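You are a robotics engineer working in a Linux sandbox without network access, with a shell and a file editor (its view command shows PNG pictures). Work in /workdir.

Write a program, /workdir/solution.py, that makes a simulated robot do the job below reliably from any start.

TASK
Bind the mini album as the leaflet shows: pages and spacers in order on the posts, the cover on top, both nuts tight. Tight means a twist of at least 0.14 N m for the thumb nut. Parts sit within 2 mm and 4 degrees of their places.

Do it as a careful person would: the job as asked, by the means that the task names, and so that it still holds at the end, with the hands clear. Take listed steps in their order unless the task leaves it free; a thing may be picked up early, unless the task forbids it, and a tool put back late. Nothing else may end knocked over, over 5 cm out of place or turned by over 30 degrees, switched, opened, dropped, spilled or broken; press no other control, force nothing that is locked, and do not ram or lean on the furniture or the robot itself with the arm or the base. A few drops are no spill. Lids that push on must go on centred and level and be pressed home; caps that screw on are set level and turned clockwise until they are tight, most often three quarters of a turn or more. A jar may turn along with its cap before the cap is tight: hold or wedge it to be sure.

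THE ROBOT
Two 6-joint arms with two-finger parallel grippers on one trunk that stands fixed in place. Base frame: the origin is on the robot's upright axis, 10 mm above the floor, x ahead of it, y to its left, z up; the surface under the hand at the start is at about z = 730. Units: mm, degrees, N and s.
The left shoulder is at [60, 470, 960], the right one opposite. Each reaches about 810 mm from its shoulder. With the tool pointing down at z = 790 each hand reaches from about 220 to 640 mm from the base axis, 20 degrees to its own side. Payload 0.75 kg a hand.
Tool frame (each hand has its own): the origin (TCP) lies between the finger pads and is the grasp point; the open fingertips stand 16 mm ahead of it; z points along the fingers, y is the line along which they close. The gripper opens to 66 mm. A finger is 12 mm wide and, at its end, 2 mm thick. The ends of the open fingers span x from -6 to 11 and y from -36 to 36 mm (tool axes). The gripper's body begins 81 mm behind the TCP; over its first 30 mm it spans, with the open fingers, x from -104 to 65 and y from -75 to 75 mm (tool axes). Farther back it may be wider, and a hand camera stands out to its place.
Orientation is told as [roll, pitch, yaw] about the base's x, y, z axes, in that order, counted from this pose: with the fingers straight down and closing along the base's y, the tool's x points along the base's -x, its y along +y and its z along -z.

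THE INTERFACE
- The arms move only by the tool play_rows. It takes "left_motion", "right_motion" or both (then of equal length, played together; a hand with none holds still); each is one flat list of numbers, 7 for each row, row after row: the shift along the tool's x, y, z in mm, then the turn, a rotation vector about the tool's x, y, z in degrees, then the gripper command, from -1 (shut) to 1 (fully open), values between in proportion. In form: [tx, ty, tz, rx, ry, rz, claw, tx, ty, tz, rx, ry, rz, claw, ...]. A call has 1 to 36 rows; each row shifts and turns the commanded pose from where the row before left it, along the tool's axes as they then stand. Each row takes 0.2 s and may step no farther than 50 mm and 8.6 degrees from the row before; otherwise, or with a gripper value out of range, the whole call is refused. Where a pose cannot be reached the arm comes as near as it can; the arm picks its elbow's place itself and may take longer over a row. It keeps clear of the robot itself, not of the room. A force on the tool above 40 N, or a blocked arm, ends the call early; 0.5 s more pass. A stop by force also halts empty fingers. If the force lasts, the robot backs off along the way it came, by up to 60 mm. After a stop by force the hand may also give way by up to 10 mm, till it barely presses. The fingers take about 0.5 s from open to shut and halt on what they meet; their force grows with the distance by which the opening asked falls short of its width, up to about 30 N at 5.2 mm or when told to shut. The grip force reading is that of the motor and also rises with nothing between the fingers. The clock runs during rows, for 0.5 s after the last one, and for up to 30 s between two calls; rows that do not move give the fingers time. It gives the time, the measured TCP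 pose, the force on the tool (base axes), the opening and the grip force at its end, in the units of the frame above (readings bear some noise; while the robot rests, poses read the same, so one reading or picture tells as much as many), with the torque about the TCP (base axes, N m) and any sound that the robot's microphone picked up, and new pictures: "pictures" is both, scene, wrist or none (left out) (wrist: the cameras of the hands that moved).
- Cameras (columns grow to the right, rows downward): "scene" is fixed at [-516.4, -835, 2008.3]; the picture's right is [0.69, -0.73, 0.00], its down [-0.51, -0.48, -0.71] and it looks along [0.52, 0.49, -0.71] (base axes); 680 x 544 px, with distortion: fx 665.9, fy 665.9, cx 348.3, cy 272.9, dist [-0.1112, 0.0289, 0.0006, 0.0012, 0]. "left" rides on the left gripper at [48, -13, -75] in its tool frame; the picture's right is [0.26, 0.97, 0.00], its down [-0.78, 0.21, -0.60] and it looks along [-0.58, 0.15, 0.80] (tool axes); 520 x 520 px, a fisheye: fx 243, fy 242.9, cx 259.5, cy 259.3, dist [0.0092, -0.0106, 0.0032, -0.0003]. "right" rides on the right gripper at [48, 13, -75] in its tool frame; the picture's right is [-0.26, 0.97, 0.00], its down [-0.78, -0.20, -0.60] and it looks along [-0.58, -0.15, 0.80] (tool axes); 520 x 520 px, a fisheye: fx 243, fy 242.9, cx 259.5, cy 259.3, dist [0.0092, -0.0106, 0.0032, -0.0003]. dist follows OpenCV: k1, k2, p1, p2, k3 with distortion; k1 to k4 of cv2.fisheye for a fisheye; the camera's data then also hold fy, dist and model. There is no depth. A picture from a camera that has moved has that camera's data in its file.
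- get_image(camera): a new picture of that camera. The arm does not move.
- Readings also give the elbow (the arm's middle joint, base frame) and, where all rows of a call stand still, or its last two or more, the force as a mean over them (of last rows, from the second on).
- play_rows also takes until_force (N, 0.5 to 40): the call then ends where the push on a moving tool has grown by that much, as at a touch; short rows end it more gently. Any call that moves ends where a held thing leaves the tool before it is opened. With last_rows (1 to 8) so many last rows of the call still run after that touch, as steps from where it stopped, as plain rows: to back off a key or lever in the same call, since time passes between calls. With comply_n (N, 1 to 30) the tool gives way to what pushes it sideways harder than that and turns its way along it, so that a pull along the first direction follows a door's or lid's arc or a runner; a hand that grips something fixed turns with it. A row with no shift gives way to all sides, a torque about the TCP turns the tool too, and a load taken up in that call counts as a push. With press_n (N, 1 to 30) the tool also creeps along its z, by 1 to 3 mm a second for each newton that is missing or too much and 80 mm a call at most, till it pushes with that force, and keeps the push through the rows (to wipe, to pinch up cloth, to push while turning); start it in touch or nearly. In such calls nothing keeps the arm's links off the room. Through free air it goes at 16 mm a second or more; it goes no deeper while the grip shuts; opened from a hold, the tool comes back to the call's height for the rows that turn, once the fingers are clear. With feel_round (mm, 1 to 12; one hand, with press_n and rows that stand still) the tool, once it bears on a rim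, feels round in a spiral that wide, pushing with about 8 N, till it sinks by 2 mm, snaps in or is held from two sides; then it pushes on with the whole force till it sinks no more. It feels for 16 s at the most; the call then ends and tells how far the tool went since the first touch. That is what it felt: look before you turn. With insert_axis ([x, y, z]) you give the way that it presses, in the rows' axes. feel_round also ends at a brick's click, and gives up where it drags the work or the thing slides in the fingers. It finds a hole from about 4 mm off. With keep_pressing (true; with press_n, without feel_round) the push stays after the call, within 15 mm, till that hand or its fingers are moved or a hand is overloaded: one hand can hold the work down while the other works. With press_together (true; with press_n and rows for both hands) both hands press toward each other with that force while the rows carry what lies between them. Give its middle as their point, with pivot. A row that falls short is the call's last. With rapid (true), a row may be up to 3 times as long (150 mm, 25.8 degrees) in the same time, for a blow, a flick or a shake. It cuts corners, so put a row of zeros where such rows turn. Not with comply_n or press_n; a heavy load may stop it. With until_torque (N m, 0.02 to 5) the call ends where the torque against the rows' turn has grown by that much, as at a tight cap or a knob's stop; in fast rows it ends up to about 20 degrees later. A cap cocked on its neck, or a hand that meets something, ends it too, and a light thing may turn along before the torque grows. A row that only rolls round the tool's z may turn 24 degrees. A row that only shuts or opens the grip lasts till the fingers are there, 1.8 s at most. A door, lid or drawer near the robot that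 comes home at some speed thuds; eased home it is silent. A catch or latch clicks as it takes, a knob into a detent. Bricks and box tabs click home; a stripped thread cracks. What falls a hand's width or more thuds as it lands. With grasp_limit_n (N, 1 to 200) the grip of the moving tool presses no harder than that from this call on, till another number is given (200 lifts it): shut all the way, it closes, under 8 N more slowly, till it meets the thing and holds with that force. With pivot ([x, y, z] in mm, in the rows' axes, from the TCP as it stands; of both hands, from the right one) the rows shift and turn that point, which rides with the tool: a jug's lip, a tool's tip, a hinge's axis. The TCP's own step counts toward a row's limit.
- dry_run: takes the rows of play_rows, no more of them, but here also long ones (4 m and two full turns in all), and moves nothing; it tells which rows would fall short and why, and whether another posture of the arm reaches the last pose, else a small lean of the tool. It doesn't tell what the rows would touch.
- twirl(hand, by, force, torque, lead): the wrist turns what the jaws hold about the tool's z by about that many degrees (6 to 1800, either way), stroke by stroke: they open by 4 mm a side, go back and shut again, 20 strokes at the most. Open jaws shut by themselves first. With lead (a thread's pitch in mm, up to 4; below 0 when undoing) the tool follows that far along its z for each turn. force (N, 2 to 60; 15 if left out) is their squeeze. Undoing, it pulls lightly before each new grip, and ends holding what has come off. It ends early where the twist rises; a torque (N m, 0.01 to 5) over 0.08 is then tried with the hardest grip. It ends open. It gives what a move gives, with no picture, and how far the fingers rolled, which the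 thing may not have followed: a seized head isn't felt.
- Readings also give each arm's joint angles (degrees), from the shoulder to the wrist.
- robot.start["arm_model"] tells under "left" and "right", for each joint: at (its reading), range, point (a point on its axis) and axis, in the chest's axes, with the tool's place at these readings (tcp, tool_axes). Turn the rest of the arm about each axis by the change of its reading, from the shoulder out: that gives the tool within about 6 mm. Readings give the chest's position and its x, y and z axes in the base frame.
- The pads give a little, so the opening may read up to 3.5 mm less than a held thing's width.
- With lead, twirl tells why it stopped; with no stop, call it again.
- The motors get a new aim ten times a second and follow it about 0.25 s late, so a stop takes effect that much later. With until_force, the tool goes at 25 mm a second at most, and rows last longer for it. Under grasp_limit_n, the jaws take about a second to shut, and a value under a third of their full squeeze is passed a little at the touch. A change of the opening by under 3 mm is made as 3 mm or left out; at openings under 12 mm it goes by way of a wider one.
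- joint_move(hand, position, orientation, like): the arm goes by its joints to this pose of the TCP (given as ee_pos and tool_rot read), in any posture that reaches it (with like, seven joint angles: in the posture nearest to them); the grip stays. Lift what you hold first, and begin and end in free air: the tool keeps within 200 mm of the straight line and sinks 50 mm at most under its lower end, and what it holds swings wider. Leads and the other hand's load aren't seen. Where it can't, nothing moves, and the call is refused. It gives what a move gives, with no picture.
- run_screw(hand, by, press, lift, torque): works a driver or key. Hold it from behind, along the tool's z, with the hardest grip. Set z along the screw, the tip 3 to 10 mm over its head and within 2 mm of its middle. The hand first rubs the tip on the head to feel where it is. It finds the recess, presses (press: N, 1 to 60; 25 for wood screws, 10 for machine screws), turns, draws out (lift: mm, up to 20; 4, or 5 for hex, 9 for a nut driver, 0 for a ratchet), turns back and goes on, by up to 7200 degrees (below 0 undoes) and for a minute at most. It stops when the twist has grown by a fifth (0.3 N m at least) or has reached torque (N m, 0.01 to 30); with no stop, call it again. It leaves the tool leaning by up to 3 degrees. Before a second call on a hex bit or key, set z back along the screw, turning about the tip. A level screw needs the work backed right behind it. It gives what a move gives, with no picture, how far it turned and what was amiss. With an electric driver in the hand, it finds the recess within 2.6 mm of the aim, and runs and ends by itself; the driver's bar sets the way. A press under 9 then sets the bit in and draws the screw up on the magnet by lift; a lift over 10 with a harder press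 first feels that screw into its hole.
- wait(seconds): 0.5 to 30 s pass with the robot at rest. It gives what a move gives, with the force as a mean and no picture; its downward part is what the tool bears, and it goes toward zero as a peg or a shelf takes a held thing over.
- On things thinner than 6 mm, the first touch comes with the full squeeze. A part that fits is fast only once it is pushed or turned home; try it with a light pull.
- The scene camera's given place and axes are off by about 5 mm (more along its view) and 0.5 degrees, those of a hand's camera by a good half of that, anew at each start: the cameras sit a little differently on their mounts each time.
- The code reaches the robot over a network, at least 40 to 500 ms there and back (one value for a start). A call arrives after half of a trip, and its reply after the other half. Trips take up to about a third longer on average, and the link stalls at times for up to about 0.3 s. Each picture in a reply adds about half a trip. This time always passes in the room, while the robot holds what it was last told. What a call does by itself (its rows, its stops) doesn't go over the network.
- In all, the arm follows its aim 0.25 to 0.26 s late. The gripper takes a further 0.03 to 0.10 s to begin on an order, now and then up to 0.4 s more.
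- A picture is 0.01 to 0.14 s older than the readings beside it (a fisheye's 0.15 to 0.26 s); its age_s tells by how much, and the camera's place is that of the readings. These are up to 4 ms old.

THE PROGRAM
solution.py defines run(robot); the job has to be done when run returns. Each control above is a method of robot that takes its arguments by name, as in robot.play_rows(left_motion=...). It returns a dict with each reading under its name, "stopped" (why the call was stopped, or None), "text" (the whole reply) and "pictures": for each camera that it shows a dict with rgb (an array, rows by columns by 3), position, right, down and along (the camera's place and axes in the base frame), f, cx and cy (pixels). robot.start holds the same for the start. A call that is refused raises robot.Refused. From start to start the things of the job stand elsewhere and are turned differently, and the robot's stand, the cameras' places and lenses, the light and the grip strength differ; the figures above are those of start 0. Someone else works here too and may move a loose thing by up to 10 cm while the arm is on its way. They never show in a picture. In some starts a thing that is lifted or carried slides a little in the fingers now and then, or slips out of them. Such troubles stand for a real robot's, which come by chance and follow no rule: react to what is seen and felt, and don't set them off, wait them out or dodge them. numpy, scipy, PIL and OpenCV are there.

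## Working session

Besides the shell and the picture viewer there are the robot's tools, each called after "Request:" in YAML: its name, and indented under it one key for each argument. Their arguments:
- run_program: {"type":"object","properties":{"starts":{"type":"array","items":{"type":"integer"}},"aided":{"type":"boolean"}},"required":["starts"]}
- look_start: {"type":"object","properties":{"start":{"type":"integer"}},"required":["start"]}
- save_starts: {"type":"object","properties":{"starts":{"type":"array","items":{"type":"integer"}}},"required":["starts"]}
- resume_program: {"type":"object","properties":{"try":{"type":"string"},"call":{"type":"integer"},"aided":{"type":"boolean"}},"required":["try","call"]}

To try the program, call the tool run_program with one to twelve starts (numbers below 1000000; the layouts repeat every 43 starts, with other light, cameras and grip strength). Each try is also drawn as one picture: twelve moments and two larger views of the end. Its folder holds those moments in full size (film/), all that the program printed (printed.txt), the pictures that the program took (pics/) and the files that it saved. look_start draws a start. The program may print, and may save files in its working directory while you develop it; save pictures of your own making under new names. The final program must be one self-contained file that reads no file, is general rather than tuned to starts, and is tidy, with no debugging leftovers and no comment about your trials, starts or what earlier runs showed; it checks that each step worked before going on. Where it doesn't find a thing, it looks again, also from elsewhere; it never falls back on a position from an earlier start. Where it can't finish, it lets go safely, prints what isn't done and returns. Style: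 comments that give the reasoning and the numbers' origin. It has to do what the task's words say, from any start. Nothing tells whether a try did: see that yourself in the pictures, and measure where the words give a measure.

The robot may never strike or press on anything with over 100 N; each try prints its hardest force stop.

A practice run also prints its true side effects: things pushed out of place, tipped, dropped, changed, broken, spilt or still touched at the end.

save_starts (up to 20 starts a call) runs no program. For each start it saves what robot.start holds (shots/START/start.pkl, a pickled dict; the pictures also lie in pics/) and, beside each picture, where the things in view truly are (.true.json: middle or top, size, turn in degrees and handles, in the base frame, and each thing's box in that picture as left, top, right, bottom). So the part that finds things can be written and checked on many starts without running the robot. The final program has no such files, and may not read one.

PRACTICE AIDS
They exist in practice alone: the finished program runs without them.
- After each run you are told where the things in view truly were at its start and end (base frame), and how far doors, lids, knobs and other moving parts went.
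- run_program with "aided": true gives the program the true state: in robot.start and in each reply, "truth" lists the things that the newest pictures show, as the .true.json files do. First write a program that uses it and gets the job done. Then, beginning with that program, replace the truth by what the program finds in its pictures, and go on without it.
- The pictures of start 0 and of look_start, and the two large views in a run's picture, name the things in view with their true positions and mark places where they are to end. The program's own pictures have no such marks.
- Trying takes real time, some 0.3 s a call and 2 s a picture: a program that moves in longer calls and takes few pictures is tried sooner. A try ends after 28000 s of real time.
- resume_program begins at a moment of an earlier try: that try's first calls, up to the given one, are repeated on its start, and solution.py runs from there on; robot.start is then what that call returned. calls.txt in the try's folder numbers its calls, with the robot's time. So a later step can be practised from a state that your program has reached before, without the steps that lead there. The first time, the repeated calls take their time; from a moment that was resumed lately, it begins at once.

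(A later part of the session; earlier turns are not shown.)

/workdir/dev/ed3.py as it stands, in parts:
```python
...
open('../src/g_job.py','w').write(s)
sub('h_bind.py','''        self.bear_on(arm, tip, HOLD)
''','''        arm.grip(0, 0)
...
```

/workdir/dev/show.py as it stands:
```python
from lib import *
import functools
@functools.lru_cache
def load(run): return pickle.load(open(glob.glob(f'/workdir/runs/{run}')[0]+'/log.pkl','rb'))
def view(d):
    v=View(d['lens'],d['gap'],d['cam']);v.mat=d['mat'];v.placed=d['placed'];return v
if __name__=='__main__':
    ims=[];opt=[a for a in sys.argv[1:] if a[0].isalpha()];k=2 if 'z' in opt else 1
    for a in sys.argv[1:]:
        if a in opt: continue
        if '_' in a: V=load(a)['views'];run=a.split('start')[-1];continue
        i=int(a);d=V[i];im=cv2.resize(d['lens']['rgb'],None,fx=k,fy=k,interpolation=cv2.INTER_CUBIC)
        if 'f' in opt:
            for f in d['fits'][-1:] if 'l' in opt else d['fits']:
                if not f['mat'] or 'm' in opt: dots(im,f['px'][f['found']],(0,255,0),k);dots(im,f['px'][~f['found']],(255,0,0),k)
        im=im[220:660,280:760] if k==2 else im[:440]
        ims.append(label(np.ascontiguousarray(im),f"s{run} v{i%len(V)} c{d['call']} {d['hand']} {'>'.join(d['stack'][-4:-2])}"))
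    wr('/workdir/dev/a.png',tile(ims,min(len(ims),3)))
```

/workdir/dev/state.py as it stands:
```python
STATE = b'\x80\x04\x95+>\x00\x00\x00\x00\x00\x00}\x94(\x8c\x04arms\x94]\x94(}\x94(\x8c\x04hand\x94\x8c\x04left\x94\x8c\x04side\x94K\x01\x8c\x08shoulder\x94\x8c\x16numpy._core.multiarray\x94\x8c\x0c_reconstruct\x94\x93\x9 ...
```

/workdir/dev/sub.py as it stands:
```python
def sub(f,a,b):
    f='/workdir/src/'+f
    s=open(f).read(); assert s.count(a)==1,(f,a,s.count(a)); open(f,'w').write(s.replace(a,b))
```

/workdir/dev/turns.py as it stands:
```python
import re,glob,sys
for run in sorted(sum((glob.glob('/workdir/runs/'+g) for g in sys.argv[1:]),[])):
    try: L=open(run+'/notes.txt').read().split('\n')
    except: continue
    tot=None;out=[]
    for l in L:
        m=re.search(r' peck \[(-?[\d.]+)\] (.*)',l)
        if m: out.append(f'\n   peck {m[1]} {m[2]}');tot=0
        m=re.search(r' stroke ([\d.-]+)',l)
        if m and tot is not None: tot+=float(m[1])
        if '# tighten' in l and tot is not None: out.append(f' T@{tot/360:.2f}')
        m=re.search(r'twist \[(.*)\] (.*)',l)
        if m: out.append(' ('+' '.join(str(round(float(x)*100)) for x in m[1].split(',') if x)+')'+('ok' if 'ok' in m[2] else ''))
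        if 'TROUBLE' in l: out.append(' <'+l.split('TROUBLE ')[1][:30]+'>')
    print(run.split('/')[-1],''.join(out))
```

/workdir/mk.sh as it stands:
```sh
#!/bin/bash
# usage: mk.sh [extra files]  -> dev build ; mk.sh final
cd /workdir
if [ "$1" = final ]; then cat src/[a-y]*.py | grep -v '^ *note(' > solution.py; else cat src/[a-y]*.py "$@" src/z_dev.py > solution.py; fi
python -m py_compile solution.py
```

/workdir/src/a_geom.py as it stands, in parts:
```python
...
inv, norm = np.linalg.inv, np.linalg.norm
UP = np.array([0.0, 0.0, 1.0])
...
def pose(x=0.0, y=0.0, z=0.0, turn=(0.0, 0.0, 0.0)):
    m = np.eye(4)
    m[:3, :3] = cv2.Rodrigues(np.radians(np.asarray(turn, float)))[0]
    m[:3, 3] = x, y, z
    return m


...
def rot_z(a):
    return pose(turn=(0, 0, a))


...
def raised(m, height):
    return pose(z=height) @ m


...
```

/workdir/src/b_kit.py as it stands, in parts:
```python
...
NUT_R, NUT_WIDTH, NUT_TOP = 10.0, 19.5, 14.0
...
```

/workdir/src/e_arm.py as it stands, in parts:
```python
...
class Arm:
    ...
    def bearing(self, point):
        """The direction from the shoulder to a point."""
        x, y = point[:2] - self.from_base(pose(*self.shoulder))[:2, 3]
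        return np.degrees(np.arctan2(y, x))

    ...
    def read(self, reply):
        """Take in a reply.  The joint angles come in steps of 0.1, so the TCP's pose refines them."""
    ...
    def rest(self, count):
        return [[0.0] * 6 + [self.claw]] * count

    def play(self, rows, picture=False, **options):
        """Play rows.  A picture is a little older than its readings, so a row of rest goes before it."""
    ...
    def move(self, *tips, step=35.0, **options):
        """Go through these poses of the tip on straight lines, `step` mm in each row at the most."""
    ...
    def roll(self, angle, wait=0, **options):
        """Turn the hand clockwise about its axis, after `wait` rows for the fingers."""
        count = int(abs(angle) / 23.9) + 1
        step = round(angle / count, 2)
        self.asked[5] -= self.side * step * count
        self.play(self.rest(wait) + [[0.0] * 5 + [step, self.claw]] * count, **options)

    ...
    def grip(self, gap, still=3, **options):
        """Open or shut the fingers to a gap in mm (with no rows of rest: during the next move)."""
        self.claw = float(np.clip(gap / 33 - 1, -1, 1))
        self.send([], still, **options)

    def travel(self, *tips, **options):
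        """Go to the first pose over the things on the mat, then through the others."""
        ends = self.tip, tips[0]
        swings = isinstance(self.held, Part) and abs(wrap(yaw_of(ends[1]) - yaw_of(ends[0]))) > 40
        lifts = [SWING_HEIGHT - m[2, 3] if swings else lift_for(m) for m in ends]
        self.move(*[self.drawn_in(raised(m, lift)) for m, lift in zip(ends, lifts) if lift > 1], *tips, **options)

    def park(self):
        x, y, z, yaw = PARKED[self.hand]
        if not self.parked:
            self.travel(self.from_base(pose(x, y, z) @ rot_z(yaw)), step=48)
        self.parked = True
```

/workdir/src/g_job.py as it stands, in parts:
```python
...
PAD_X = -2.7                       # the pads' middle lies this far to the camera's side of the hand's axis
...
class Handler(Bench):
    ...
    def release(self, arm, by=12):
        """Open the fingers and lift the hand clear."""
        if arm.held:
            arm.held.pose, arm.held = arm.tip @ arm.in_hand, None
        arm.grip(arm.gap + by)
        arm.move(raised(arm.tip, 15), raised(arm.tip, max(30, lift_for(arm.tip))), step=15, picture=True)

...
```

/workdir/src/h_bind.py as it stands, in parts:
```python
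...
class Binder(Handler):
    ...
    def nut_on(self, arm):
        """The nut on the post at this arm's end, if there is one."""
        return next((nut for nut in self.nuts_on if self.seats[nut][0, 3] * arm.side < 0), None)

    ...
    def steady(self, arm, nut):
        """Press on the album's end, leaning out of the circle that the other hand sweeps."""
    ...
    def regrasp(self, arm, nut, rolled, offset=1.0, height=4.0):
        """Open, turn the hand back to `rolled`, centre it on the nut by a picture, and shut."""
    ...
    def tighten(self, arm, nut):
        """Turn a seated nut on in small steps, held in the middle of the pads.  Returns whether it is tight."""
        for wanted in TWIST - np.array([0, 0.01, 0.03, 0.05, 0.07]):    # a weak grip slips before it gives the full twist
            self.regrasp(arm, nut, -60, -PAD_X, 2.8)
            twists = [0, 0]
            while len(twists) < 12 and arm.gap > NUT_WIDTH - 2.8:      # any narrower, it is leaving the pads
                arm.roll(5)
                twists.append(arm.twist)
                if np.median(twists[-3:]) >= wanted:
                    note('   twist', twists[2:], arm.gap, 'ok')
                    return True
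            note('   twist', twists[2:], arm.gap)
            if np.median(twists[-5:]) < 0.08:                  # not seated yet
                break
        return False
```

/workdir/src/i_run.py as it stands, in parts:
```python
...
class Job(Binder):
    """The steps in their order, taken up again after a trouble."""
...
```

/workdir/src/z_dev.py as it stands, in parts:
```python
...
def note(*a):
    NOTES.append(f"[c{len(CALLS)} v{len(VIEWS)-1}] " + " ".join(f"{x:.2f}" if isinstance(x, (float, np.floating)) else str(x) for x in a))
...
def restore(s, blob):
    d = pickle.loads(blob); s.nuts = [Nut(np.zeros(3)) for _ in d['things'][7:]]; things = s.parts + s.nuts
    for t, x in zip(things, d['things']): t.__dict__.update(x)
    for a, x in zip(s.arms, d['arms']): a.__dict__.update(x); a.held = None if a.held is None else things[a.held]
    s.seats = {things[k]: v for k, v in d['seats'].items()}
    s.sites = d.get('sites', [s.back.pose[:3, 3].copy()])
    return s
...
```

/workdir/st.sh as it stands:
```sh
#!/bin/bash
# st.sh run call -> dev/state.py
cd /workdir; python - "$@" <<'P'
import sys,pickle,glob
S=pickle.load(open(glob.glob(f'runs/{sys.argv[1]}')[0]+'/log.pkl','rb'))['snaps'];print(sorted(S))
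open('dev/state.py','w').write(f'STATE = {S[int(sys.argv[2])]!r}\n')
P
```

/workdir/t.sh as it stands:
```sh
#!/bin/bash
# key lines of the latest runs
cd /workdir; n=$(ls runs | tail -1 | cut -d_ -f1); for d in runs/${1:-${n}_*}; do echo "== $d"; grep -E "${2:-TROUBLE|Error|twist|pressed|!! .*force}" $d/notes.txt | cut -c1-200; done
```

Request:
run_program:
  starts: [22,12,13,16,19,21]

```text
start 22: the program ran to its end; ended at 734 s after 366 calls; force stops 0; side effects: none; picture: runs/048_start22/film.png
truly, at the start (base frame, mm): album back cover middle [376.0, -122.0, 759.0], turned -65.0 degrees; album page middle [671.0, -148.0, 755.0], turned -60.0 degrees; spacer strip middle [320.0, 122.0, 754.0], turned -60.0 degrees; album page middle [386.0, 160.0, 755.0], turned -60.0 degrees; spacer strip middle [527.0, -232.0, 754.0], turned -60.0 degrees; album page middle [464.0, 206.0, 754.0], turned -60.0 degrees; album front cover middle [596.0, -192.0, 754.0], turned -60.0 degrees; thumb nut middle [522.0, -116.0, 751.0], turned 122.0 degrees; thumb nut middle [528.0, 234.0, 744.0], turned -109.0 degrees; album project board middle [476.0, -25.0, 744.0], turned -60.0 degrees
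truly, at the end (base frame, mm): album back cover middle [309.0, -8.0, 759.0], turned -64.0 degrees; album page middle [306.0, -9.0, 750.0], turned -64.0 degrees; spacer strip middle [326.0, 0.0, 757.0], turned -64.0 degrees; album page middle [306.0, -9.0, 756.0], turned -64.0 degrees; spacer strip middle [326.0, 0.0, 752.0], turned 116.0 degrees; album page middle [306.0, -9.0, 761.0], turned -64.0 degrees; album front cover middle [310.0, -8.0, 764.0], turned -64.0 degrees; thumb nut middle [350.0, -49.0, 772.0], turned 179.0 degrees; thumb nut middle [301.0, 49.0, 772.0], turned -109.0 degrees
Trying again: the right arm was stopped (stopped in row 5 (right hand): the held thing left the tool).
Trying again: the left arm was stopped (stopped in row 5 (left hand): the held thing left the tool).
Trying again: a nut is not where it was.
The album is bound and both nuts are tight.

start 12: the program ran to its end; ended at 702 s after 330 calls; force stops 0; side effects: none; picture: runs/048_start12/film.png
truly, at the start (base frame, mm): album back cover middle [441.0, 106.0, 773.0], turned -77.0 degrees; album page middle [532.0, -84.0, 761.0], turned -77.0 degrees; spacer strip middle [278.0, 279.0, 759.0], turned -77.0 degrees; album page middle [353.0, 296.0, 761.0], turned -77.0 degrees; spacer strip middle [369.0, -121.0, 759.0], turned -77.0 degrees; album page middle [440.0, 316.0, 759.0], turned -77.0 degrees; album front cover middle [447.0, -103.0, 759.0], turned -77.0 degrees; thumb nut middle [604.0, 0.0, 748.0], turned 9.0 degrees; thumb nut middle [571.0, 114.0, 748.0], turned 135.0 degrees; album project board middle [382.0, 93.0, 749.0], turned -77.0 degrees; album leaflet middle [702.0, 154.0, 874.0], turned -76.0 degrees
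truly, at the end (base frame, mm): album back cover middle [277.0, -4.0, 765.0], turned -78.0 degrees; album page middle [274.0, -5.0, 756.0], turned -78.0 degrees; spacer strip middle [294.0, -1.0, 763.0], turned -78.0 degrees; album page middle [273.0, -5.0, 762.0], turned -78.0 degrees; spacer strip middle [294.0, -1.0, 757.0], turned -78.0 degrees; album page middle [273.0, -5.0, 767.0], turned -78.0 degrees; album front cover middle [277.0, -4.0, 770.0], turned -78.0 degrees; thumb nut middle [306.0, -54.0, 778.0], turned 126.0 degrees; thumb nut middle [283.0, 54.0, 778.0], turned 77.0 degrees; battery light bar middle [595.0, -459.0, 758.0], turned -78.0 degrees; tree layer middle [640.0, -449.0, 800.0], turned -78.0 degrees; album project board middle [382.0, 93.0, 749.0], turned -77.0 degrees; scalloped mount middle [687.0, -439.0, 800.0], turned -78.0 degrees; grass layer middle [737.0, -428.0, 800.0], turned -78.0 degrees; album leaflet middle [702.0, 154.0, 874.0], turned -76.0 degrees
Trying again: the left arm was stopped (stopped in row 6 (left hand): the held thing left the tool).
The album is bound and both nuts are tight.

start 13: the program ran to its end; ended at 632 s after 305 calls; force stops 0; side effects: none; picture: runs/048_start13/film.png
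truly, at the start (base frame, mm): album back cover middle [513.0, -50.0, 771.0], turned -82.0 degrees; album page middle [587.0, -247.0, 759.0], turned -82.0 degrees; spacer strip middle [367.0, 137.0, 757.0], turned -82.0 degrees; album page middle [442.0, 147.0, 759.0], turned -82.0 degrees; spacer strip middle [422.0, -269.0, 757.0], turned -82.0 degrees; album page middle [532.0, 160.0, 757.0], turned -82.0 degrees; album front cover middle [501.0, -258.0, 757.0], turned -82.0 degrees; thumb nut middle [324.0, -147.0, 754.0], turned 135.0 degrees; thumb nut middle [669.0, -148.0, 745.0], turned 143.0 degrees; album project board middle [454.0, -58.0, 747.0], turned -82.0 degrees
truly, at the end (base frame, mm): album back cover middle [314.0, -13.0, 763.0], turned -84.0 degrees; album page middle [311.0, -13.0, 754.0], turned -84.0 degrees; spacer strip middle [332.0, -11.0, 761.0], turned -84.0 degrees; album page middle [311.0, -13.0, 760.0], turned -84.0 degrees; spacer strip middle [332.0, -11.0, 755.0], turned -84.0 degrees; album page middle [311.0, -13.0, 764.0], turned -84.0 degrees; album front cover middle [314.0, -13.0, 767.0], turned -84.0 degrees; thumb nut middle [338.0, -66.0, 775.0], turned -180.0 degrees; thumb nut middle [327.0, 44.0, 775.0], turned 153.0 degrees; battery light bar middle [620.0, -624.0, 756.0], turned -82.0 degrees; tree layer middle [666.0, -618.0, 798.0], turned -82.0 degrees; album project board middle [454.0, -58.0, 747.0], turned -82.0 degrees; scalloped mount middle [714.0, -611.0, 798.0], turned -82.0 degrees
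The album is bound and both nuts are tight.

start 16: the program ran to its end; ended at 663 s after 310 calls; force stops 0; side effects: none; picture: runs/048_start16/film.png
truly, at the start (base frame, mm): album back cover middle [483.0, 61.0, 772.0], turned -76.0 degrees; album page middle [577.0, -127.0, 760.0], turned -76.0 degrees; spacer strip middle [318.0, 232.0, 758.0], turned -76.0 degrees; album page middle [393.0, 250.0, 760.0], turned -76.0 degrees; spacer strip middle [415.0, -166.0, 758.0], turned -76.0 degrees; album page middle [480.0, 272.0, 758.0], turned -76.0 degrees; album front cover middle [493.0, -147.0, 758.0], turned -76.0 degrees; thumb nut middle [296.0, 56.0, 756.0], turned -120.0 degrees; thumb nut middle [251.0, 268.0, 756.0], turned -66.0 degrees; album project board middle [425.0, 47.0, 748.0], turned -76.0 degrees
truly, at the end (base frame, mm): album page middle [305.0, 13.0, 755.0], turned -74.0 degrees; album page middle [305.0, 14.0, 761.0], turned -74.0 degrees; album page middle [304.0, 13.0, 765.0], turned -74.0 degrees; album front cover middle [308.0, 14.0, 768.0], turned -73.0 degrees; thumb nut middle [341.0, -34.0, 776.0], turned -5.0 degrees; thumb nut middle [309.0, 72.0, 776.0], turned 38.0 degrees; battery light bar middle [637.0, -504.0, 757.0], turned -76.0 degrees; tree layer middle [682.0, -493.0, 799.0], turned -76.0 degrees; scalloped mount middle [728.0, -482.0, 799.0], turned -76.0 degrees; album project board middle [425.0, 48.0, 748.0], turned -76.0 degrees
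Trying again: the left arm was stopped (stopped in row 6 (left hand): the held thing left the tool).
The album is bound and both nuts are tight.

start 19: the program ran to its end; ended at 655 s after 321 calls; force stops 0; side effects: none; picture: runs/048_start19/film.png
truly, at the start (base frame, mm): album back cover middle [331.0, 60.0, 773.0], turned 86.0 degrees; album page middle [555.0, -54.0, 769.0], turned -92.0 degrees; spacer strip middle [400.0, 361.0, 768.0], turned -92.0 degrees; album page middle [477.0, 359.0, 769.0], turned -92.0 degrees; spacer strip middle [388.0, -49.0, 768.0], turned -92.0 degrees; album page middle [567.0, 356.0, 768.0], turned -92.0 degrees; album front cover middle [468.0, -51.0, 768.0], turned -92.0 degrees; thumb nut middle [348.0, 227.0, 765.0], turned -91.0 degrees; thumb nut middle [655.0, 154.0, 756.0], turned 121.0 degrees; album project board middle [454.0, 154.0, 758.0], turned -92.0 degrees; battery light bar middle [507.0, -420.0, 766.0], turned -92.0 degrees; tree layer middle [554.0, -421.0, 808.0], turned -92.0 degrees; scalloped mount middle [602.0, -423.0, 808.0], turned -92.0 degrees
truly, at the end (base frame, mm): album back cover middle [325.0, 12.0, 773.0], turned -94.0 degrees; album page middle [322.0, 12.0, 764.0], turned -95.0 degrees; album page middle [322.0, 12.0, 770.0], turned -95.0 degrees; album page middle [322.0, 12.0, 775.0], turned -94.0 degrees; album front cover middle [326.0, 12.0, 778.0], turned -95.0 degrees; thumb nut middle [348.0, 65.0, 786.0], turned 150.0 degrees; thumb nut middle [339.0, -44.0, 786.0], turned 149.0 degrees; battery light bar middle [507.0, -420.0, 766.0], turned -92.0 degrees; tree layer middle [554.0, -421.0, 808.0], turned -92.0 degrees; scalloped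 mount middle [602.0, -423.0, 808.0], turned -92.0 degrees; album project board middle [454.0, 155.0, 758.0], turned -92.0 degrees; grass layer middle [653.0, -424.0, 808.0], turned -92.0 degrees; light box case middle [571.0, -627.0, 811.0], turned -92.0 degrees; sky layer middle [698.0, -426.0, 808.0], turned -92.0 degrees
The album is bound and both nuts are tight.

start 21: the program ran to its end; ended at 709 s after 300 calls; force stops 0; side effects: none; picture: runs/048_start21/film.png
truly, at the start (base frame, mm): album back cover middle [506.0, -33.0, 779.0], turned -89.0 degrees; album page middle [557.0, -237.0, 767.0], turned -89.0 degrees; spacer strip middle [381.0, 169.0, 765.0], turned -89.0 degrees; album page middle [458.0, 171.0, 767.0], turned -89.0 degrees; spacer strip middle [391.0, -240.0, 765.0], turned -89.0 degrees; album page middle [548.0, 173.0, 765.0], turned -89.0 degrees; album front cover middle [470.0, -239.0, 765.0], turned -89.0 degrees; thumb nut middle [381.0, -119.0, 763.0], turned 159.0 degrees; thumb nut middle [313.0, -109.0, 763.0], turned 157.0 degrees; album project board middle [446.0, -34.0, 755.0], turned -89.0 degrees
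truly, at the end (base frame, mm): album back cover middle [329.0, 15.0, 771.0], turned -90.0 degrees; album page middle [326.0, 15.0, 762.0], turned -90.0 degrees; album page middle [326.0, 15.0, 768.0], turned -90.0 degrees; album page middle [326.0, 15.0, 773.0], turned -90.0 degrees; album front cover middle [330.0, 15.0, 776.0], turned -90.0 degrees; thumb nut middle [348.0, -40.0, 784.0], turned -160.0 degrees; thumb nut middle [347.0, 70.0, 784.0], turned 177.0 degrees; battery light bar middle [517.0, -621.0, 764.0], turned -90.0 degrees; tree layer middle [564.0, -621.0, 806.0], turned -90.0 degrees; scalloped mount middle [612.0, -621.0, 806.0], turned -90.0 degrees; grass layer middle [663.0, -621.0, 806.0], turned -90.0 degrees; album project board middle [446.0, -34.0, 755.0], turned -89.0 degrees
The album is bound and both nuts are tight.
```

```bash
cd /workdir; python dev/turns.py '048_*' | cut -c1-330; cat dev/lay.py; python dev/lay.py '048_*'; ls runs/048_start12
```

```text
048_start12  <the left arm was stopped (stop>
   peck -5.47 [ 1.22  1.32 -5.47  0.2  -0.45  0.12] T@5.88 (5 6 17 21 22 33 29)ok
   peck -4.68 [-0.09  0.28 -4.68  0.06 -0.09 -0.11] T@5.97 (14 20 22 20 17 14 20 21 28 23) (20 22 24 18 26 21 27)ok
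048_start13 
   peck -5.62 [ 1.62 -0.95 -5.62  0.15 -0.58 -0.4 ] T@5.94 (11 10 1 9 18 19 17 20 26 31)ok
   peck -4.71 [-0.36 -0.53 -4.71 -0.03 -0.19 -0.08] T@5.92 (24 22 27 20 17 3 6 8 29 33)ok
048_start16  <the left arm was stopped (stop>
   peck -5.13 [ 0.08  0.68 -5.13  0.13 -0.08  0.37] T@5.96 (7 1 18 8 20 21 32 26)ok
   peck -5.39 [ 0.01  0.07 -5.39 -0.12  0.04 -0.05] T@5.97 (23 26 31)ok
048_start19 
   peck -4.98 [ 0.17  0.92 -4.98 -0.13 -0.3   0.1 ] T@5.91 (6 6 8 14 8 10 8 12 15 14) (15 12 20 17 17 17 19 20 17 22) (18 26 26)ok
   peck -6.16 [ 0.59  1.81 -6.16  0.53 -0.02 -0.25] T@5.92 (15 12 17 16 22 24 23 27 27)ok
048_start21 
   peck -5.32 [-1.06  0.46 -5.32  0.02  0.26 -0.15] T@5.90 (10 12 14 17 20 30 24 26)ok
   peck -5.41 [ 1.42  1.52 -5.41  0.58  0.12 -0.24] T@5.96 (-3 16 20 16 30 35)ok
048_start22  <the right arm was stopped (sto> <the left arm was stopped (stop> <a nut is not where it was ['ru>
   peck -1.15 [ 2.31 -8.35 -1.15 -1.51 -0.89 -0.18]
   peck -5.58 [-0.75  1.25 -5.58  0.12  0.04  0.12] T@5.93 (15 4 20 22 19 21 24 27 27)ok
   peck -7.32 [ 4.64  2.62 -7.32  0.11 -1.13  0.25] T@5.88 (12 12 15 14 19 16 24 21 19 17) (20 25 19 19 8 10 14 19 23 23) (17 27 27)ok
import re,glob,sys,numpy as np
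for run in sorted(sum((glob.glob('/workdir/runs/'+g) for g in sys.argv[1:]),[])):
    try: L=open(run+'/notes.txt').read().split('\n')
    except: continue
    o=[];low=0
    for l in L:
        m=re.search(r'  low \[(.*)\]',l)
        if m: low=float(m[1].split()[2])
        m=re.search(r'LAYER (.*) \[(.*?)\]',l)
        if m:
            v=np.array(m[2].split(),float);y=0 if 'spacer' in m[1] else 18
            h=[v[2]+np.radians(v[3])*y-np.radians(v[4])*x for x in(-55,55)]
            o.append(f'{m[1][:2]}({low:.0f}) {h[0]:4.1f} {h[1]:4.1f}')
    if o: print(f"{run.split('/')[-1]:12}",' | '.join(o))
048_start12  bl(3)  0.0 -0.1 | fi(5) -0.1 -0.6 | ye(2)  0.3  0.5 | se(4) -0.0 -0.0 | gr(4)  5.0  5.0 | gr(4)  0.2  0.2 | fr(6)  1.7  2.1 | fr(6) -0.1  0.3
048_start13  bl(7) -0.1 -0.3 | fi(4) -0.0 -0.3 | ye(5)  0.4  0.3 | se(2)  0.1  0.1 | gr(4)  0.1  0.3 | fr(4)  1.9  2.3 | fr(4)  0.4  0.9
048_start16  bl(8) -0.0 -0.2 | fi(4)  0.1  0.1 | ye(0)  0.4  0.5 | se(4)  0.5  0.3 | gr(3)  0.2  0.3 | fr(3)  2.1  2.1 | fr(3)  0.8  0.6
048_start19  bl(6) -0.1 -0.2 | fi(6) -0.2  0.5 | ye(5)  0.5  0.4 | se(7) -0.0  0.2 | gr(5)  4.5  4.7 | gr(5)  0.1  0.4 | fr(8)  0.3  0.5
048_start21  bl(6)  0.2 -0.0 | fi(5)  0.3 -0.3 | ye(4)  0.1  0.3 | se(4)  0.4  0.5 | gr(6)  4.9  5.3 | gr(6)  0.3  0.6 | fr(4)  0.5  0.7
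048_start22  bl(1) -0.0 -0.2 | fi(4)  0.1 -0.6 | ye(6)  0.4  0.5 | se(4)  0.1  0.1 | gr(4)  4.8  5.2 | gr(4) -0.1  0.1 | fr(8)  0.5  0.5
calls.txt
film
film.png
log.pkl
notes.txt
pics
printed.txt
solution.py
```

View /workdir/runs/048_start12/film.png

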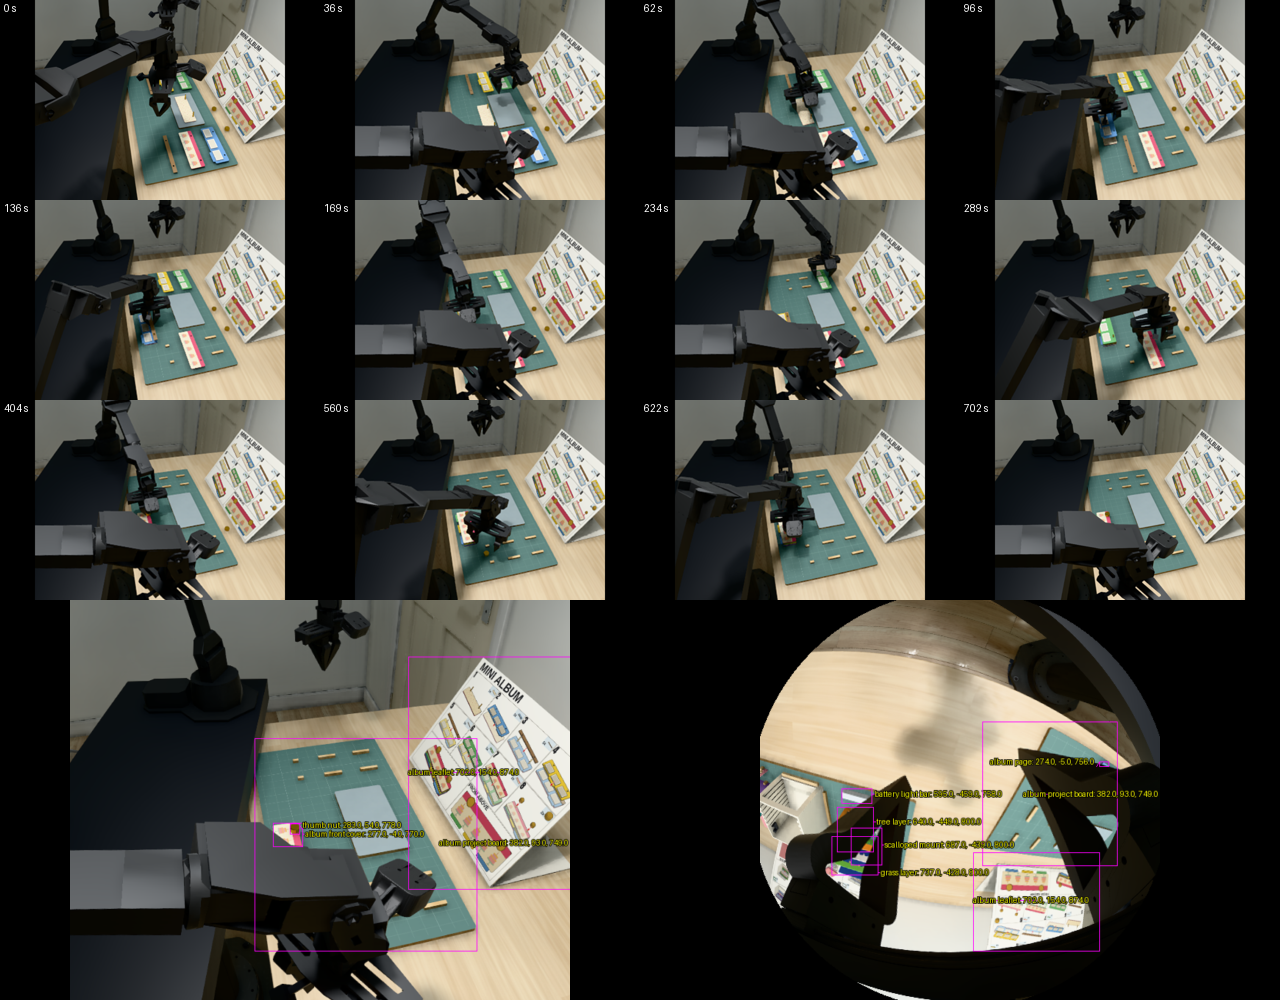

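```bash
cd /workdir && cat > dev/exp.py <<'E'
def run(robot):
    job = restore(Job(robot), STATE)
    for arm in job.arms:
        nut = job.nut_on(arm)
        arm.other.park(); arm.grip(NUT_WIDTH + 16, 0)
        arm.travel(pose(*nut.middle + UP * 30) @ rot_z(arm.bearing(nut.middle)))
        def tw(n=4):
            t = [arm.twist]
            for _ in range(n): arm.play(arm.rest(1)); t.append(arm.twist)
            return int(round(100 * np.mean(t)))
        free = []
        for a in (5, 5, -5, -5): arm.roll(a); free.append(tw())
        note('FREE', free)
        job.steady(arm.other, nut)
        job.regrasp(arm, nut, 30, -PAD_X, 2.8)
        out = []
        for _ in range(14): arm.roll(-2); out.append((round(arm.rolled, 1), tw(3)))
        note('LOOSEN', [(float(a), b) for a, b in out])
        job.release(arm); arm.other.move(raised(arm.other.tip, 35), step=12); arm.other.park()
E
./st.sh 048_start21 4 | tr -d '\n' | tail -c 100
```

```text
 102, 106, 111, 116, 126, 132, 140, 143, 165, 170, 176, 200, 213, 217, 230, 238, 244, 272, 293, 297]
```

```bash
cd /workdir && ./st.sh 048_start21 297 >/dev/null; ./mk.sh dev/state.py dev/exp.py
```

```text
(no output)
```

Request:
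resume_program:
  try: "048_start21"
  call: 297

```text
start 21: the program ran to its end; ended at 934 s after 183 calls; force stops 0; side effects: none; picture: runs/049_start21/film.png
truly, at the start (base frame, mm): album back cover middle [506.0, -33.0, 779.0], turned -89.0 degrees; album page middle [557.0, -237.0, 767.0], turned -89.0 degrees; spacer strip middle [381.0, 169.0, 765.0], turned -89.0 degrees; album page middle [458.0, 171.0, 767.0], turned -89.0 degrees; spacer strip middle [391.0, -240.0, 765.0], turned -89.0 degrees; album page middle [548.0, 173.0, 765.0], turned -89.0 degrees; album front cover middle [470.0, -239.0, 765.0], turned -89.0 degrees; thumb nut middle [381.0, -119.0, 763.0], turned 159.0 degrees; thumb nut middle [313.0, -109.0, 763.0], turned 157.0 degrees; album project board middle [446.0, -34.0, 755.0], turned -89.0 degrees
truly, at the end (base frame, mm): album back cover middle [330.0, 14.0, 771.0], turned -90.0 degrees; album page middle [326.0, 14.0, 762.0], turned -90.0 degrees; spacer strip middle [348.0, 15.0, 769.0], turned -90.0 degrees; album page middle [326.0, 14.0, 768.0], turned -90.0 degrees; spacer strip middle [348.0, 14.0, 763.0], turned -90.0 degrees; album page middle [327.0, 14.0, 773.0], turned -90.0 degrees; album front cover middle [330.0, 14.0, 776.0], turned -90.0 degrees; thumb nut middle [348.0, -41.0, 784.0], turned -150.0 degrees; thumb nut middle [348.0, 69.0, 784.0], turned -168.0 degrees; album project board middle [446.0, -34.0, 755.0], turned -89.0 degrees; album leaflet middle [794.0, 67.0, 880.0], turned -91.0 degrees
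```

```bash
cd /workdir && ./t.sh '' 'FREE|LOOSEN|TROUB|Error'
```

```text
== runs/049_start21
[c22 v-1] FREE [7, 1, -1, -1]
[c88 v2] LOOSEN [(28.9, -6), (26.6, -3), (24.7, 0), (22.6, 3), (21.0, -7), (19.0, -6), (17.1, -7), (15.0, -8), (13.2, -10), (11.1, -7), (9.2, -8), (7.0, -8), (5.2, -9), (3.0, -8)]
[c114 v2] FREE [2, 1, -3, 1]
[c179 v5] LOOSEN [(26.8, -5), (25.2, -11), (22.6, -8), (21.5, -13), (19.5, -8), (17.2, -8), (14.8, -7), (12.9, -6), (10.9, -6), (8.9, -8), (7.4, -10), (5.4, -12), (3.4, -10), (1.7, -18)]
```

```bash
cd /workdir && python - <<'E'
import json,glob
f=sorted(glob.glob('shots/2/pics/*.true.json'))[0]
d=json.load(open(f)); d=d if isinstance(d,list) else d.get('things',d)
print([x for x in d if 'nut' in str(x)][:1])
E
cat > dev/exp.py <<'E'
def run(robot):
    job = restore(Job(robot), STATE)
    for arm in job.arms:
        nut = job.nut_on(arm)
        def yaw():
            p = np.array(arm.reply[arm.hand + '_ee_pos'])
            ts = [t for t in robot.last.get('truth') or [] if 'nut' in str(t.get('name', t))]
            if not ts: return None
            return min(ts, key=lambda t: norm(np.array(t['middle'])[:2] - p[:2]))
        def tw(n=3):
            t = [arm.twist]
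            for k in range(n): arm.play(arm.rest(1), picture=k == n - 1); t.append(arm.twist)
            y = yaw()
            return round(float(arm.rolled)), int(round(100 * np.mean(t))), y and [v for k, v in y.items() if 'turn' in k][0], arm.gap
        arm.other.park(); arm.grip(NUT_WIDTH + 16, 0)
        arm.travel(pose(*nut.middle + UP * 30) @ rot_z(arm.bearing(nut.middle)))
        note('FREE', tw())
        job.steady(arm.other, nut)
        job.regrasp(arm, nut, 30, -PAD_X, 2.8)
        out = [tw()]
        for _ in range(16): arm.roll(-5); out.append(tw())
        note('LOOSEN', out)
        job.regrasp(arm, nut, -60, -PAD_X, 2.8)
        out = [tw()]
        for _ in range(18): arm.roll(5); out.append(tw())
        note('TIGHTEN', out)
        job.release(arm); note('FREE', tw()); arm.other.move(raised(arm.other.tip, 35), step=12); arm.other.park()
E
./mk.sh dev/state.py dev/exp.py
```

```text
[{'name': 'thumb nut', 'centre': [273.0, -202.0, 755.0], 'size': [20.0, 20.0, 14.0], 'yaw': 172.0, 'tilt': 0, 'foot_top_z': [748.0, 761.0], 'box': [68, 88, 86, 106]}]
```

```bash
cd /workdir && sed -i "s/t\['middle'\]/t['centre']/; s/\[v for k, v in y.items() if 'turn' in k\]\[0\]/int(y['yaw'])/" dev/exp.py && ./mk.sh dev/state.py dev/exp.py
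```

```text
(no output)
```

Request:
resume_program:
  try: "048_start21"
  call: 297
  aided: true

```text
start 21: the program ran to its end; ended at 1144 s after 342 calls; force stops 0; side effects: none; picture: runs/050_start21/film.png
truly, at the start (base frame, mm): album back cover middle [506.0, -33.0, 779.0], turned -89.0 degrees; album page middle [557.0, -237.0, 767.0], turned -89.0 degrees; spacer strip middle [381.0, 169.0, 765.0], turned -89.0 degrees; album page middle [458.0, 171.0, 767.0], turned -89.0 degrees; spacer strip middle [391.0, -240.0, 765.0], turned -89.0 degrees; album page middle [548.0, 173.0, 765.0], turned -89.0 degrees; album front cover middle [470.0, -239.0, 765.0], turned -89.0 degrees; thumb nut middle [381.0, -119.0, 763.0], turned 159.0 degrees; thumb nut middle [313.0, -109.0, 763.0], turned 157.0 degrees; album project board middle [446.0, -34.0, 755.0], turned -89.0 degrees
truly, at the end (base frame, mm): album back cover middle [330.0, 13.0, 771.0], turned -90.0 degrees; album page middle [327.0, 14.0, 762.0], turned -91.0 degrees; spacer strip middle [348.0, 14.0, 769.0], turned -91.0 degrees; album page middle [327.0, 13.0, 768.0], turned -91.0 degrees; spacer strip middle [348.0, 14.0, 763.0], turned -91.0 degrees; album page middle [327.0, 13.0, 773.0], turned -90.0 degrees; album front cover middle [331.0, 13.0, 776.0], turned -90.0 degrees; thumb nut middle [348.0, -42.0, 784.0], turned -173.0 degrees; thumb nut middle [348.0, 68.0, 784.0], turned 175.0 degrees; album project board middle [446.0, -34.0, 755.0], turned -89.0 degrees; album leaflet middle [794.0, 67.0, 880.0], turned -91.0 degrees
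```

```bash
cd /workdir && grep -E 'FREE|LOOSEN|TIGHTEN|TROUB|Error|!!' runs/050_start21/notes.txt | tr -d ,
```

```text
[c5 v-1] FREE (3 2 177 36.0)
[c83 v2] LOOSEN [(30 -4 177 18.5) (25 3 177 18.0) (20 -4 177 17.8) (15 -7 179 17.8) (10 -6 -176 17.8) (6 -11 -172 17.8) (1 -6 -167 17.8) (-5 -6 -161 17.8) (-10 -7 -156 17.8) (-14 -7 -151 17.8) (-19 -5 -147 17.8) (-25 -4 -141 17.8) (-29 -11 -137 17.8) (-35 -3 -131 17.8) (-39 -12 -127 17.8) (-44 -1 -121 17.8) (-49 -9 -116 17.8)]
[c164 v4] TIGHTEN [(-60 -2 -117 18.8) (-56 6 -121 18.5) (-51 7 -125 18.5) (-45 10 -130 18.5) (-41 10 -133 18.5) (-36 11 -136 18.5) (-31 9 -138 18.0) (-26 10 -141 18.2) (-21 10 -146 18.2) (-16 10 -150 18.2) (-11 10 -154 18.2) (-6 13 -158 18.2) (-1 13 -162 18.2) (4 14 -166 18.2) (9 16 -169 18.2) (14 12 -174 18.2) (19 12 -179 18.2) (24 14 177 18.2) (29 18 175 18.5)]
[c169 v4] FREE (30 1 175 30.5)
[c176 v4] FREE (-3 5 -161 36.0)
[c252 v7] LOOSEN [(29 -2 -160 19.0) (25 -11 -160 18.8) (20 -11 -159 18.5) (14 -12 -158 18.5) (9 -7 -157 17.8) (4 -12 -155 17.8) (0 -14 -151 17.8) (-5 -12 -146 17.8) (-11 -12 -141 17.8) (-15 -12 -136 17.8) (-20 -13 -131 17.8) (-26 -14 -126 17.8) (-30 -13 -121 17.8) (-35 -11 -116 17.8) (-40 -13 -111 17.8) (-45 -8 -106 17.8) (-51 -9 -101 17.8)]
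[c335 v9] TIGHTEN [(-59 -1 -101 18.5) (-55 0 -101 18.0) (-50 9 -101 17.8) (-45 10 -105 17.5) (-40 10 -110 17.5) (-34 6 -115 17.5) (-30 13 -119 17.5) (-25 12 -124 17.5) (-20 13 -129 17.5) (-15 14 -134 17.5) (-10 13 -138 17.5) (-5 17 -143 17.8) (0 18 -147 17.8) (5 20 -151 17.8) (10 19 -156 17.8) (15 18 -160 17.8) (20 20 -164 17.8) (25 16 -169 17.8) (30 19 -173 18.0)]
[c340 v9] FREE (30 2 -173 30.0)
```

```bash
cd /workdir/dev && cat > p3.py <<'E'
from show import *
C=load(sys.argv[1])['calls']
for h,a,b in (('left',19,83),('left',92,164),('right',188,252),('right',263,335)):
    T=np.array([[C[i][2][h+'_ft_torque'][2],C[i][2]['time'],C[i][2][h+'_joint angles'][6],C[i][2][h+'_finger_force']] for i in range(a,b)]).reshape(-1,4,4)
    print(h,np.reshape(C[a][1][h+'_motion'],(-1,7))[:,5].sum(),'dt',np.diff(T[3,:,1]),'mean by k',T[4:,:,0].mean(0),'sd within',T[:,:,0].std(1,ddof=1).mean().round(3),'q creep',(T[:,:,2]-T[:,:1,2]).mean(0),'grip',T[:,:,3].mean().round(1))
    print((T[:,:,0].T*100).round().astype(int))
C=load('048_start21')['calls']
print(C[212][2]['text'][:700])
E
python p3.py 050_start21; grep -E "stroke|twist" ../runs/048_start21/notes.txt | cut -c1-150
```

```text
left -5.0 dt [1.  1.2 1.3] mean by k [-0.15 -0.05 -0.04 -0.05] sd within 0.052 q creep [0.   0.54 0.56 0.56] grip 33.0
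[[  1  -6 -13 -17 -29 -19 -19 -21 -19 -13 -11 -11  -8 -15  -4  -6]
 [  4  -4  -6  -2  -5  -5  -3  -2  -4  -1  -1 -11  -1 -13   3 -11]
 [  2  -4  -3  -3  -3  -1  -2  -4   0  -3   0 -12  -4 -10  -2  -9]
 [  5  -2  -7  -1  -8  -1   0  -3  -5  -4  -3 -11   0 -12  -1 -10]]
left 5.0 dt [1.  1.1 1.3] mean by k [0.18 0.1  0.11 0.11] sd within 0.041 q creep [ 0.   -0.47 -0.48 -0.49] grip 33.0
[[ 5  9 12 15 13  8 13 11 12 15 22 18 18 26 20 24 23 29]
 [12  5 10 11 10  7 11 10  7  8  9  9 12 11 12  6  8 13]
 [ 2  6 10  9 12 12  9  8 12  7  8 13 12 16  8  8 11 17]
 [ 4  8  6  7  8  9  8 11 11  9 13 11 14 10  9 11 12 15]]
right -5.0 dt [1.1 1.1 1.3] mean by k [-0.18 -0.09 -0.1  -0.11] sd within 0.041 q creep [ 0.   -0.5  -0.52 -0.52] grip 32.9
[[-10 -12 -12  -9 -18 -30 -24 -14 -20 -19 -21 -21  -9 -18  -9 -11]
 [-12 -12 -10  -5 -10 -10 -11  -9 -10  -9 -11  -7 -11 -10  -7  -6]
 [ -9  -8 -14  -4 -11  -7  -4 -12 -10 -12 -12 -12  -9 -13 -11  -7]
 [-13 -12 -10  -9 -11  -7  -9 -14  -6 -12 -11 -13 -13 -12  -7 -13]]
right 5.0 dt [1.1 1.  1.3] mean by k [0.25 0.13 0.12 0.12] sd within 0.06 q creep [0.   0.6  0.62 0.62] grip 33.0
[[-3 11 16 19  9 21 20 21 24 24 28 29 30 35 30 35 21 25]
 [ 3 10  7  7  5 14  9 11 13 12 14 13 16 15 16 14 14 18]
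 [ 2  5  9  5  6  7 11 11  9 11 12 16 16 14 14 17 14 15]
 [ 0  9  9  8  3 11  6  9  9  5 14 15 19 13 11 14 15 18]]
time: 504.7
left_ee_pos: [345.5, 55.8, 799.7]
left_tool_rot: [-2.0, -3.3, -34.2]
left_ft_force: [-3.0, 0.3, 0.8]
left_ft_torque: [-0.03, 0.0, 0.26]
left_finger_gap: 18.5
left_finger_force: 33.2
left_joint angles: [55.1, 38.8, 0.0, 82.8, 0.9, 54.6, 20.3]
left_elbow: [194.0, 277.8, 1155.8]
right_ee_pos: [316.1, -54.9, 789.5]
right_tool_rot: [-3.4, -46.4, 104.9]
right_ft_force: [1.3, 1.9, 16.0]
right_ft_torque: [0.22, 0.07, 0.0]
right_finger_gap: 0.0
right_finger_force: 26.1
right_joint angles: [44.0, 34.7, 0.0, 110.3, 83.9, 37.3, -131.4]
right_elbow: [217.8, -316.9, 1173.1]
left joints allow a turn about the tool's z of: [190.0, -150.0]
chest position: [-0.1, -0.1, 960.1]
chest axes: [[1.0, 0.
[c177 v73]  stroke 109.00 25.77 0.07 17.80
[c181 v74]  stroke 287.71 25.17 0.06 18.80
[c184 v75]  stroke 287.99 24.57 0.07 18.00
[c187 v76]  stroke 287.60 23.97 0.06 18.50
[c190 v77]  stroke 288.48 23.37 0.05 18.50
[c193 v78]  stroke 287.41 22.77 0.04 17.80
[c196 v79]  stroke 288.41 22.17 0.06 18.80
[c199 v80]  stroke 287.69 21.57 -0.06 18.50
[c213 v81]    twist [0.1, 0.12, 0.14, 0.17, 0.2, 0.3, 0.24, 0.26] 18.50 ok
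[c245 v91]  stroke 182.71 25.62 0.02 17.50
[c250 v92]  stroke 288.49 25.02 0.05 18.80
[c254 v93]  stroke 288.50 24.42 0.04 18.50
[c259 v94]  stroke 287.49 23.82 0.06 17.50
[c262 v95]  stroke 288.10 23.22 0.06 18.80
[c265 v96]  stroke 288.40 22.62 0.01 17.80
[c268 v97]  stroke 288.33 22.02 0.01 18.50
[c271 v98]  stroke 232.68 21.53 -0.02 18.00
[c293 v101]    twist [-0.03, 0.16, 0.2, 0.16, 0.3, 0.35] 17.80 ok
```

```bash
cd /workdir && python - <<'E'
s=open('dev/exp.py').read()
a=s.index("        job.regrasp(arm, nut, 30");b=s.index("        job.release(arm)")
s=s[:a]+'''        for k in range(2):
            job.regrasp(arm, nut, -60, -PAD_X, 2.8)
            out = [tw()]
            for _ in range(12):
                if arm.gap < NUT_WIDTH - 2.8: break
                arm.roll(8); out.append(tw())
            note('TIGHTEN', out)
'''+s[b:]
s=s.replace("int(round(100 * np.mean(t)))","int(100 * t[0]), int(round(100 * np.mean(t[1:])))")
open('dev/exp.py','w').write(s)
E
./mk.sh dev/state.py dev/exp.py
```

```text
(no output)
```

Request:
resume_program:
  try: "048_start21"
  call: 297
  aided: true

```text
start 21: the program ran to its end; ended at 1052 s after 263 calls; force stops 0; side effects: none; picture: runs/051_start21/film.png
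truly, at the start (base frame, mm): album back cover middle [506.0, -33.0, 779.0], turned -89.0 degrees; album page middle [557.0, -237.0, 767.0], turned -89.0 degrees; spacer strip middle [381.0, 169.0, 765.0], turned -89.0 degrees; album page middle [458.0, 171.0, 767.0], turned -89.0 degrees; spacer strip middle [391.0, -240.0, 765.0], turned -89.0 degrees; album page middle [548.0, 173.0, 765.0], turned -89.0 degrees; album front cover middle [470.0, -239.0, 765.0], turned -89.0 degrees; thumb nut middle [381.0, -119.0, 763.0], turned 159.0 degrees; thumb nut middle [313.0, -109.0, 763.0], turned 157.0 degrees; album project board middle [446.0, -34.0, 755.0], turned -89.0 degrees
truly, at the end (base frame, mm): album back cover middle [327.0, 15.0, 771.0], turned -93.0 degrees; album page middle [323.0, 16.0, 762.0], turned -93.0 degrees; spacer strip middle [345.0, 15.0, 769.0], turned -93.0 degrees; album page middle [323.0, 15.0, 768.0], turned -93.0 degrees; spacer strip middle [345.0, 15.0, 763.0], turned -93.0 degrees; album page middle [323.0, 15.0, 773.0], turned -92.0 degrees; album front cover middle [327.0, 15.0, 776.0], turned -93.0 degrees; thumb nut middle [342.0, -41.0, 784.0], turned 169.0 degrees; thumb nut middle [347.0, 69.0, 784.0], turned 150.0 degrees; album project board middle [446.0, -34.0, 755.0], turned -89.0 degrees
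```

```bash
cd /workdir && grep -E 'FREE|LOOSEN|TIGHTEN|TROUB|Error|!!|holder' runs/051_start21/notes.txt | tr -d ,
```

```text
[c5 v-1] FREE (3 1 2 177 36.0)
[c11 v1]   holder [65.19 -3.57 21.78] -0.93
[c12 v2]   holder [64.96 -3.54 21.84] -0.94
[c65 v2] TIGHTEN [(-59 2 2 177 18.8) (-51 23 7 175 19.0) (-44 15 9 174 19.0) (-36 11 14 174 18.8) (-27 11 12 173 18.2) (-19 22 9 172 18.2) (-12 31 16 170 18.5) (-4 34 16 168 18.8) (4 25 15 166 19.0) (12 26 16 166 19.0) (21 8 7 165 18.5) (29 6 5 165 17.8) (36 36 17 162 17.8)]
[c66 v3]   holder [65.67 -3.21 21.73] -1.18
[c121 v3] TIGHTEN [(-58 -6 -7 162 18.2) (-51 23 8 161 18.2) (-43 26 13 159 18.5) (-34 23 8 157 18.8) (-27 15 8 156 19.0) (-19 15 14 156 18.8) (-10 -8 -6 156 18.0) (-3 27 11 155 17.8) (4 45 43 152 18.0) (13 30 30 152 18.5) (21 17 22 152 18.8) (29 15 15 152 18.5) (38 4 3 152 18.0)]
[c126 v3] FREE (37 1 2 152 30.0)
[c133 v3] FREE (-3 2 2 -161 36.0)
[c139 v5]   holder [-67.05  -9.42  21.09] -1.31
[c140 v6]   holder [-66.38  -8.49  21.09] -1.33
[c145 v7]   holder [-66.45  -8.98  21.09] -1.33
[c198 v7] TIGHTEN [(-60 -2 -2 -161 19.0) (-53 19 14 -162 19.0) (-44 14 14 -162 18.8) (-36 -2 2 -162 18.0) (-29 25 13 -164 17.8) (-20 33 8 -169 18.0) (-13 32 14 -172 18.2) (-5 30 15 -175 18.5) (3 22 12 -176 18.8) (12 12 12 -176 18.8) (20 -1 -3 -176 18.0) (27 18 16 -176 17.8) (35 39 17 -180 18.0)]
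[c199 v8]   holder [-67.21  -8.23  21.14] -3.09
[c203 v9]   holder [-67.21  -8.32  21.14] -3.09
[c256 v9] TIGHTEN [(-59 1 2 180 18.2) (-51 31 15 178 18.2) (-43 30 16 177 18.8) (-35 20 14 175 19.0) (-27 16 14 174 19.0) (-19 9 15 174 18.5) (-11 18 9 174 18.2) (-3 24 15 173 18.2) (5 28 17 171 18.5) (13 30 16 170 18.8) (21 16 12 169 19.0) (29 9 11 168 18.8) (38 13 -4 169 18.0)]
[c261 v9] FREE (37 -4 -2 169 30.0)
```

```bash
cd /workdir/dev && python - <<'E'
from sub import sub
sub('h_bind.py','''                    note('   twist', twists[2:], arm.gap, 'ok')
''','''                    note('   twist', twists[2:], arm.gap, 'ok')
                    arm.roll(12)                               # 0.003 N m a degree, against the readings' noise
''')
E
cd ..; ./mk.sh
```

```text
(no output)
```

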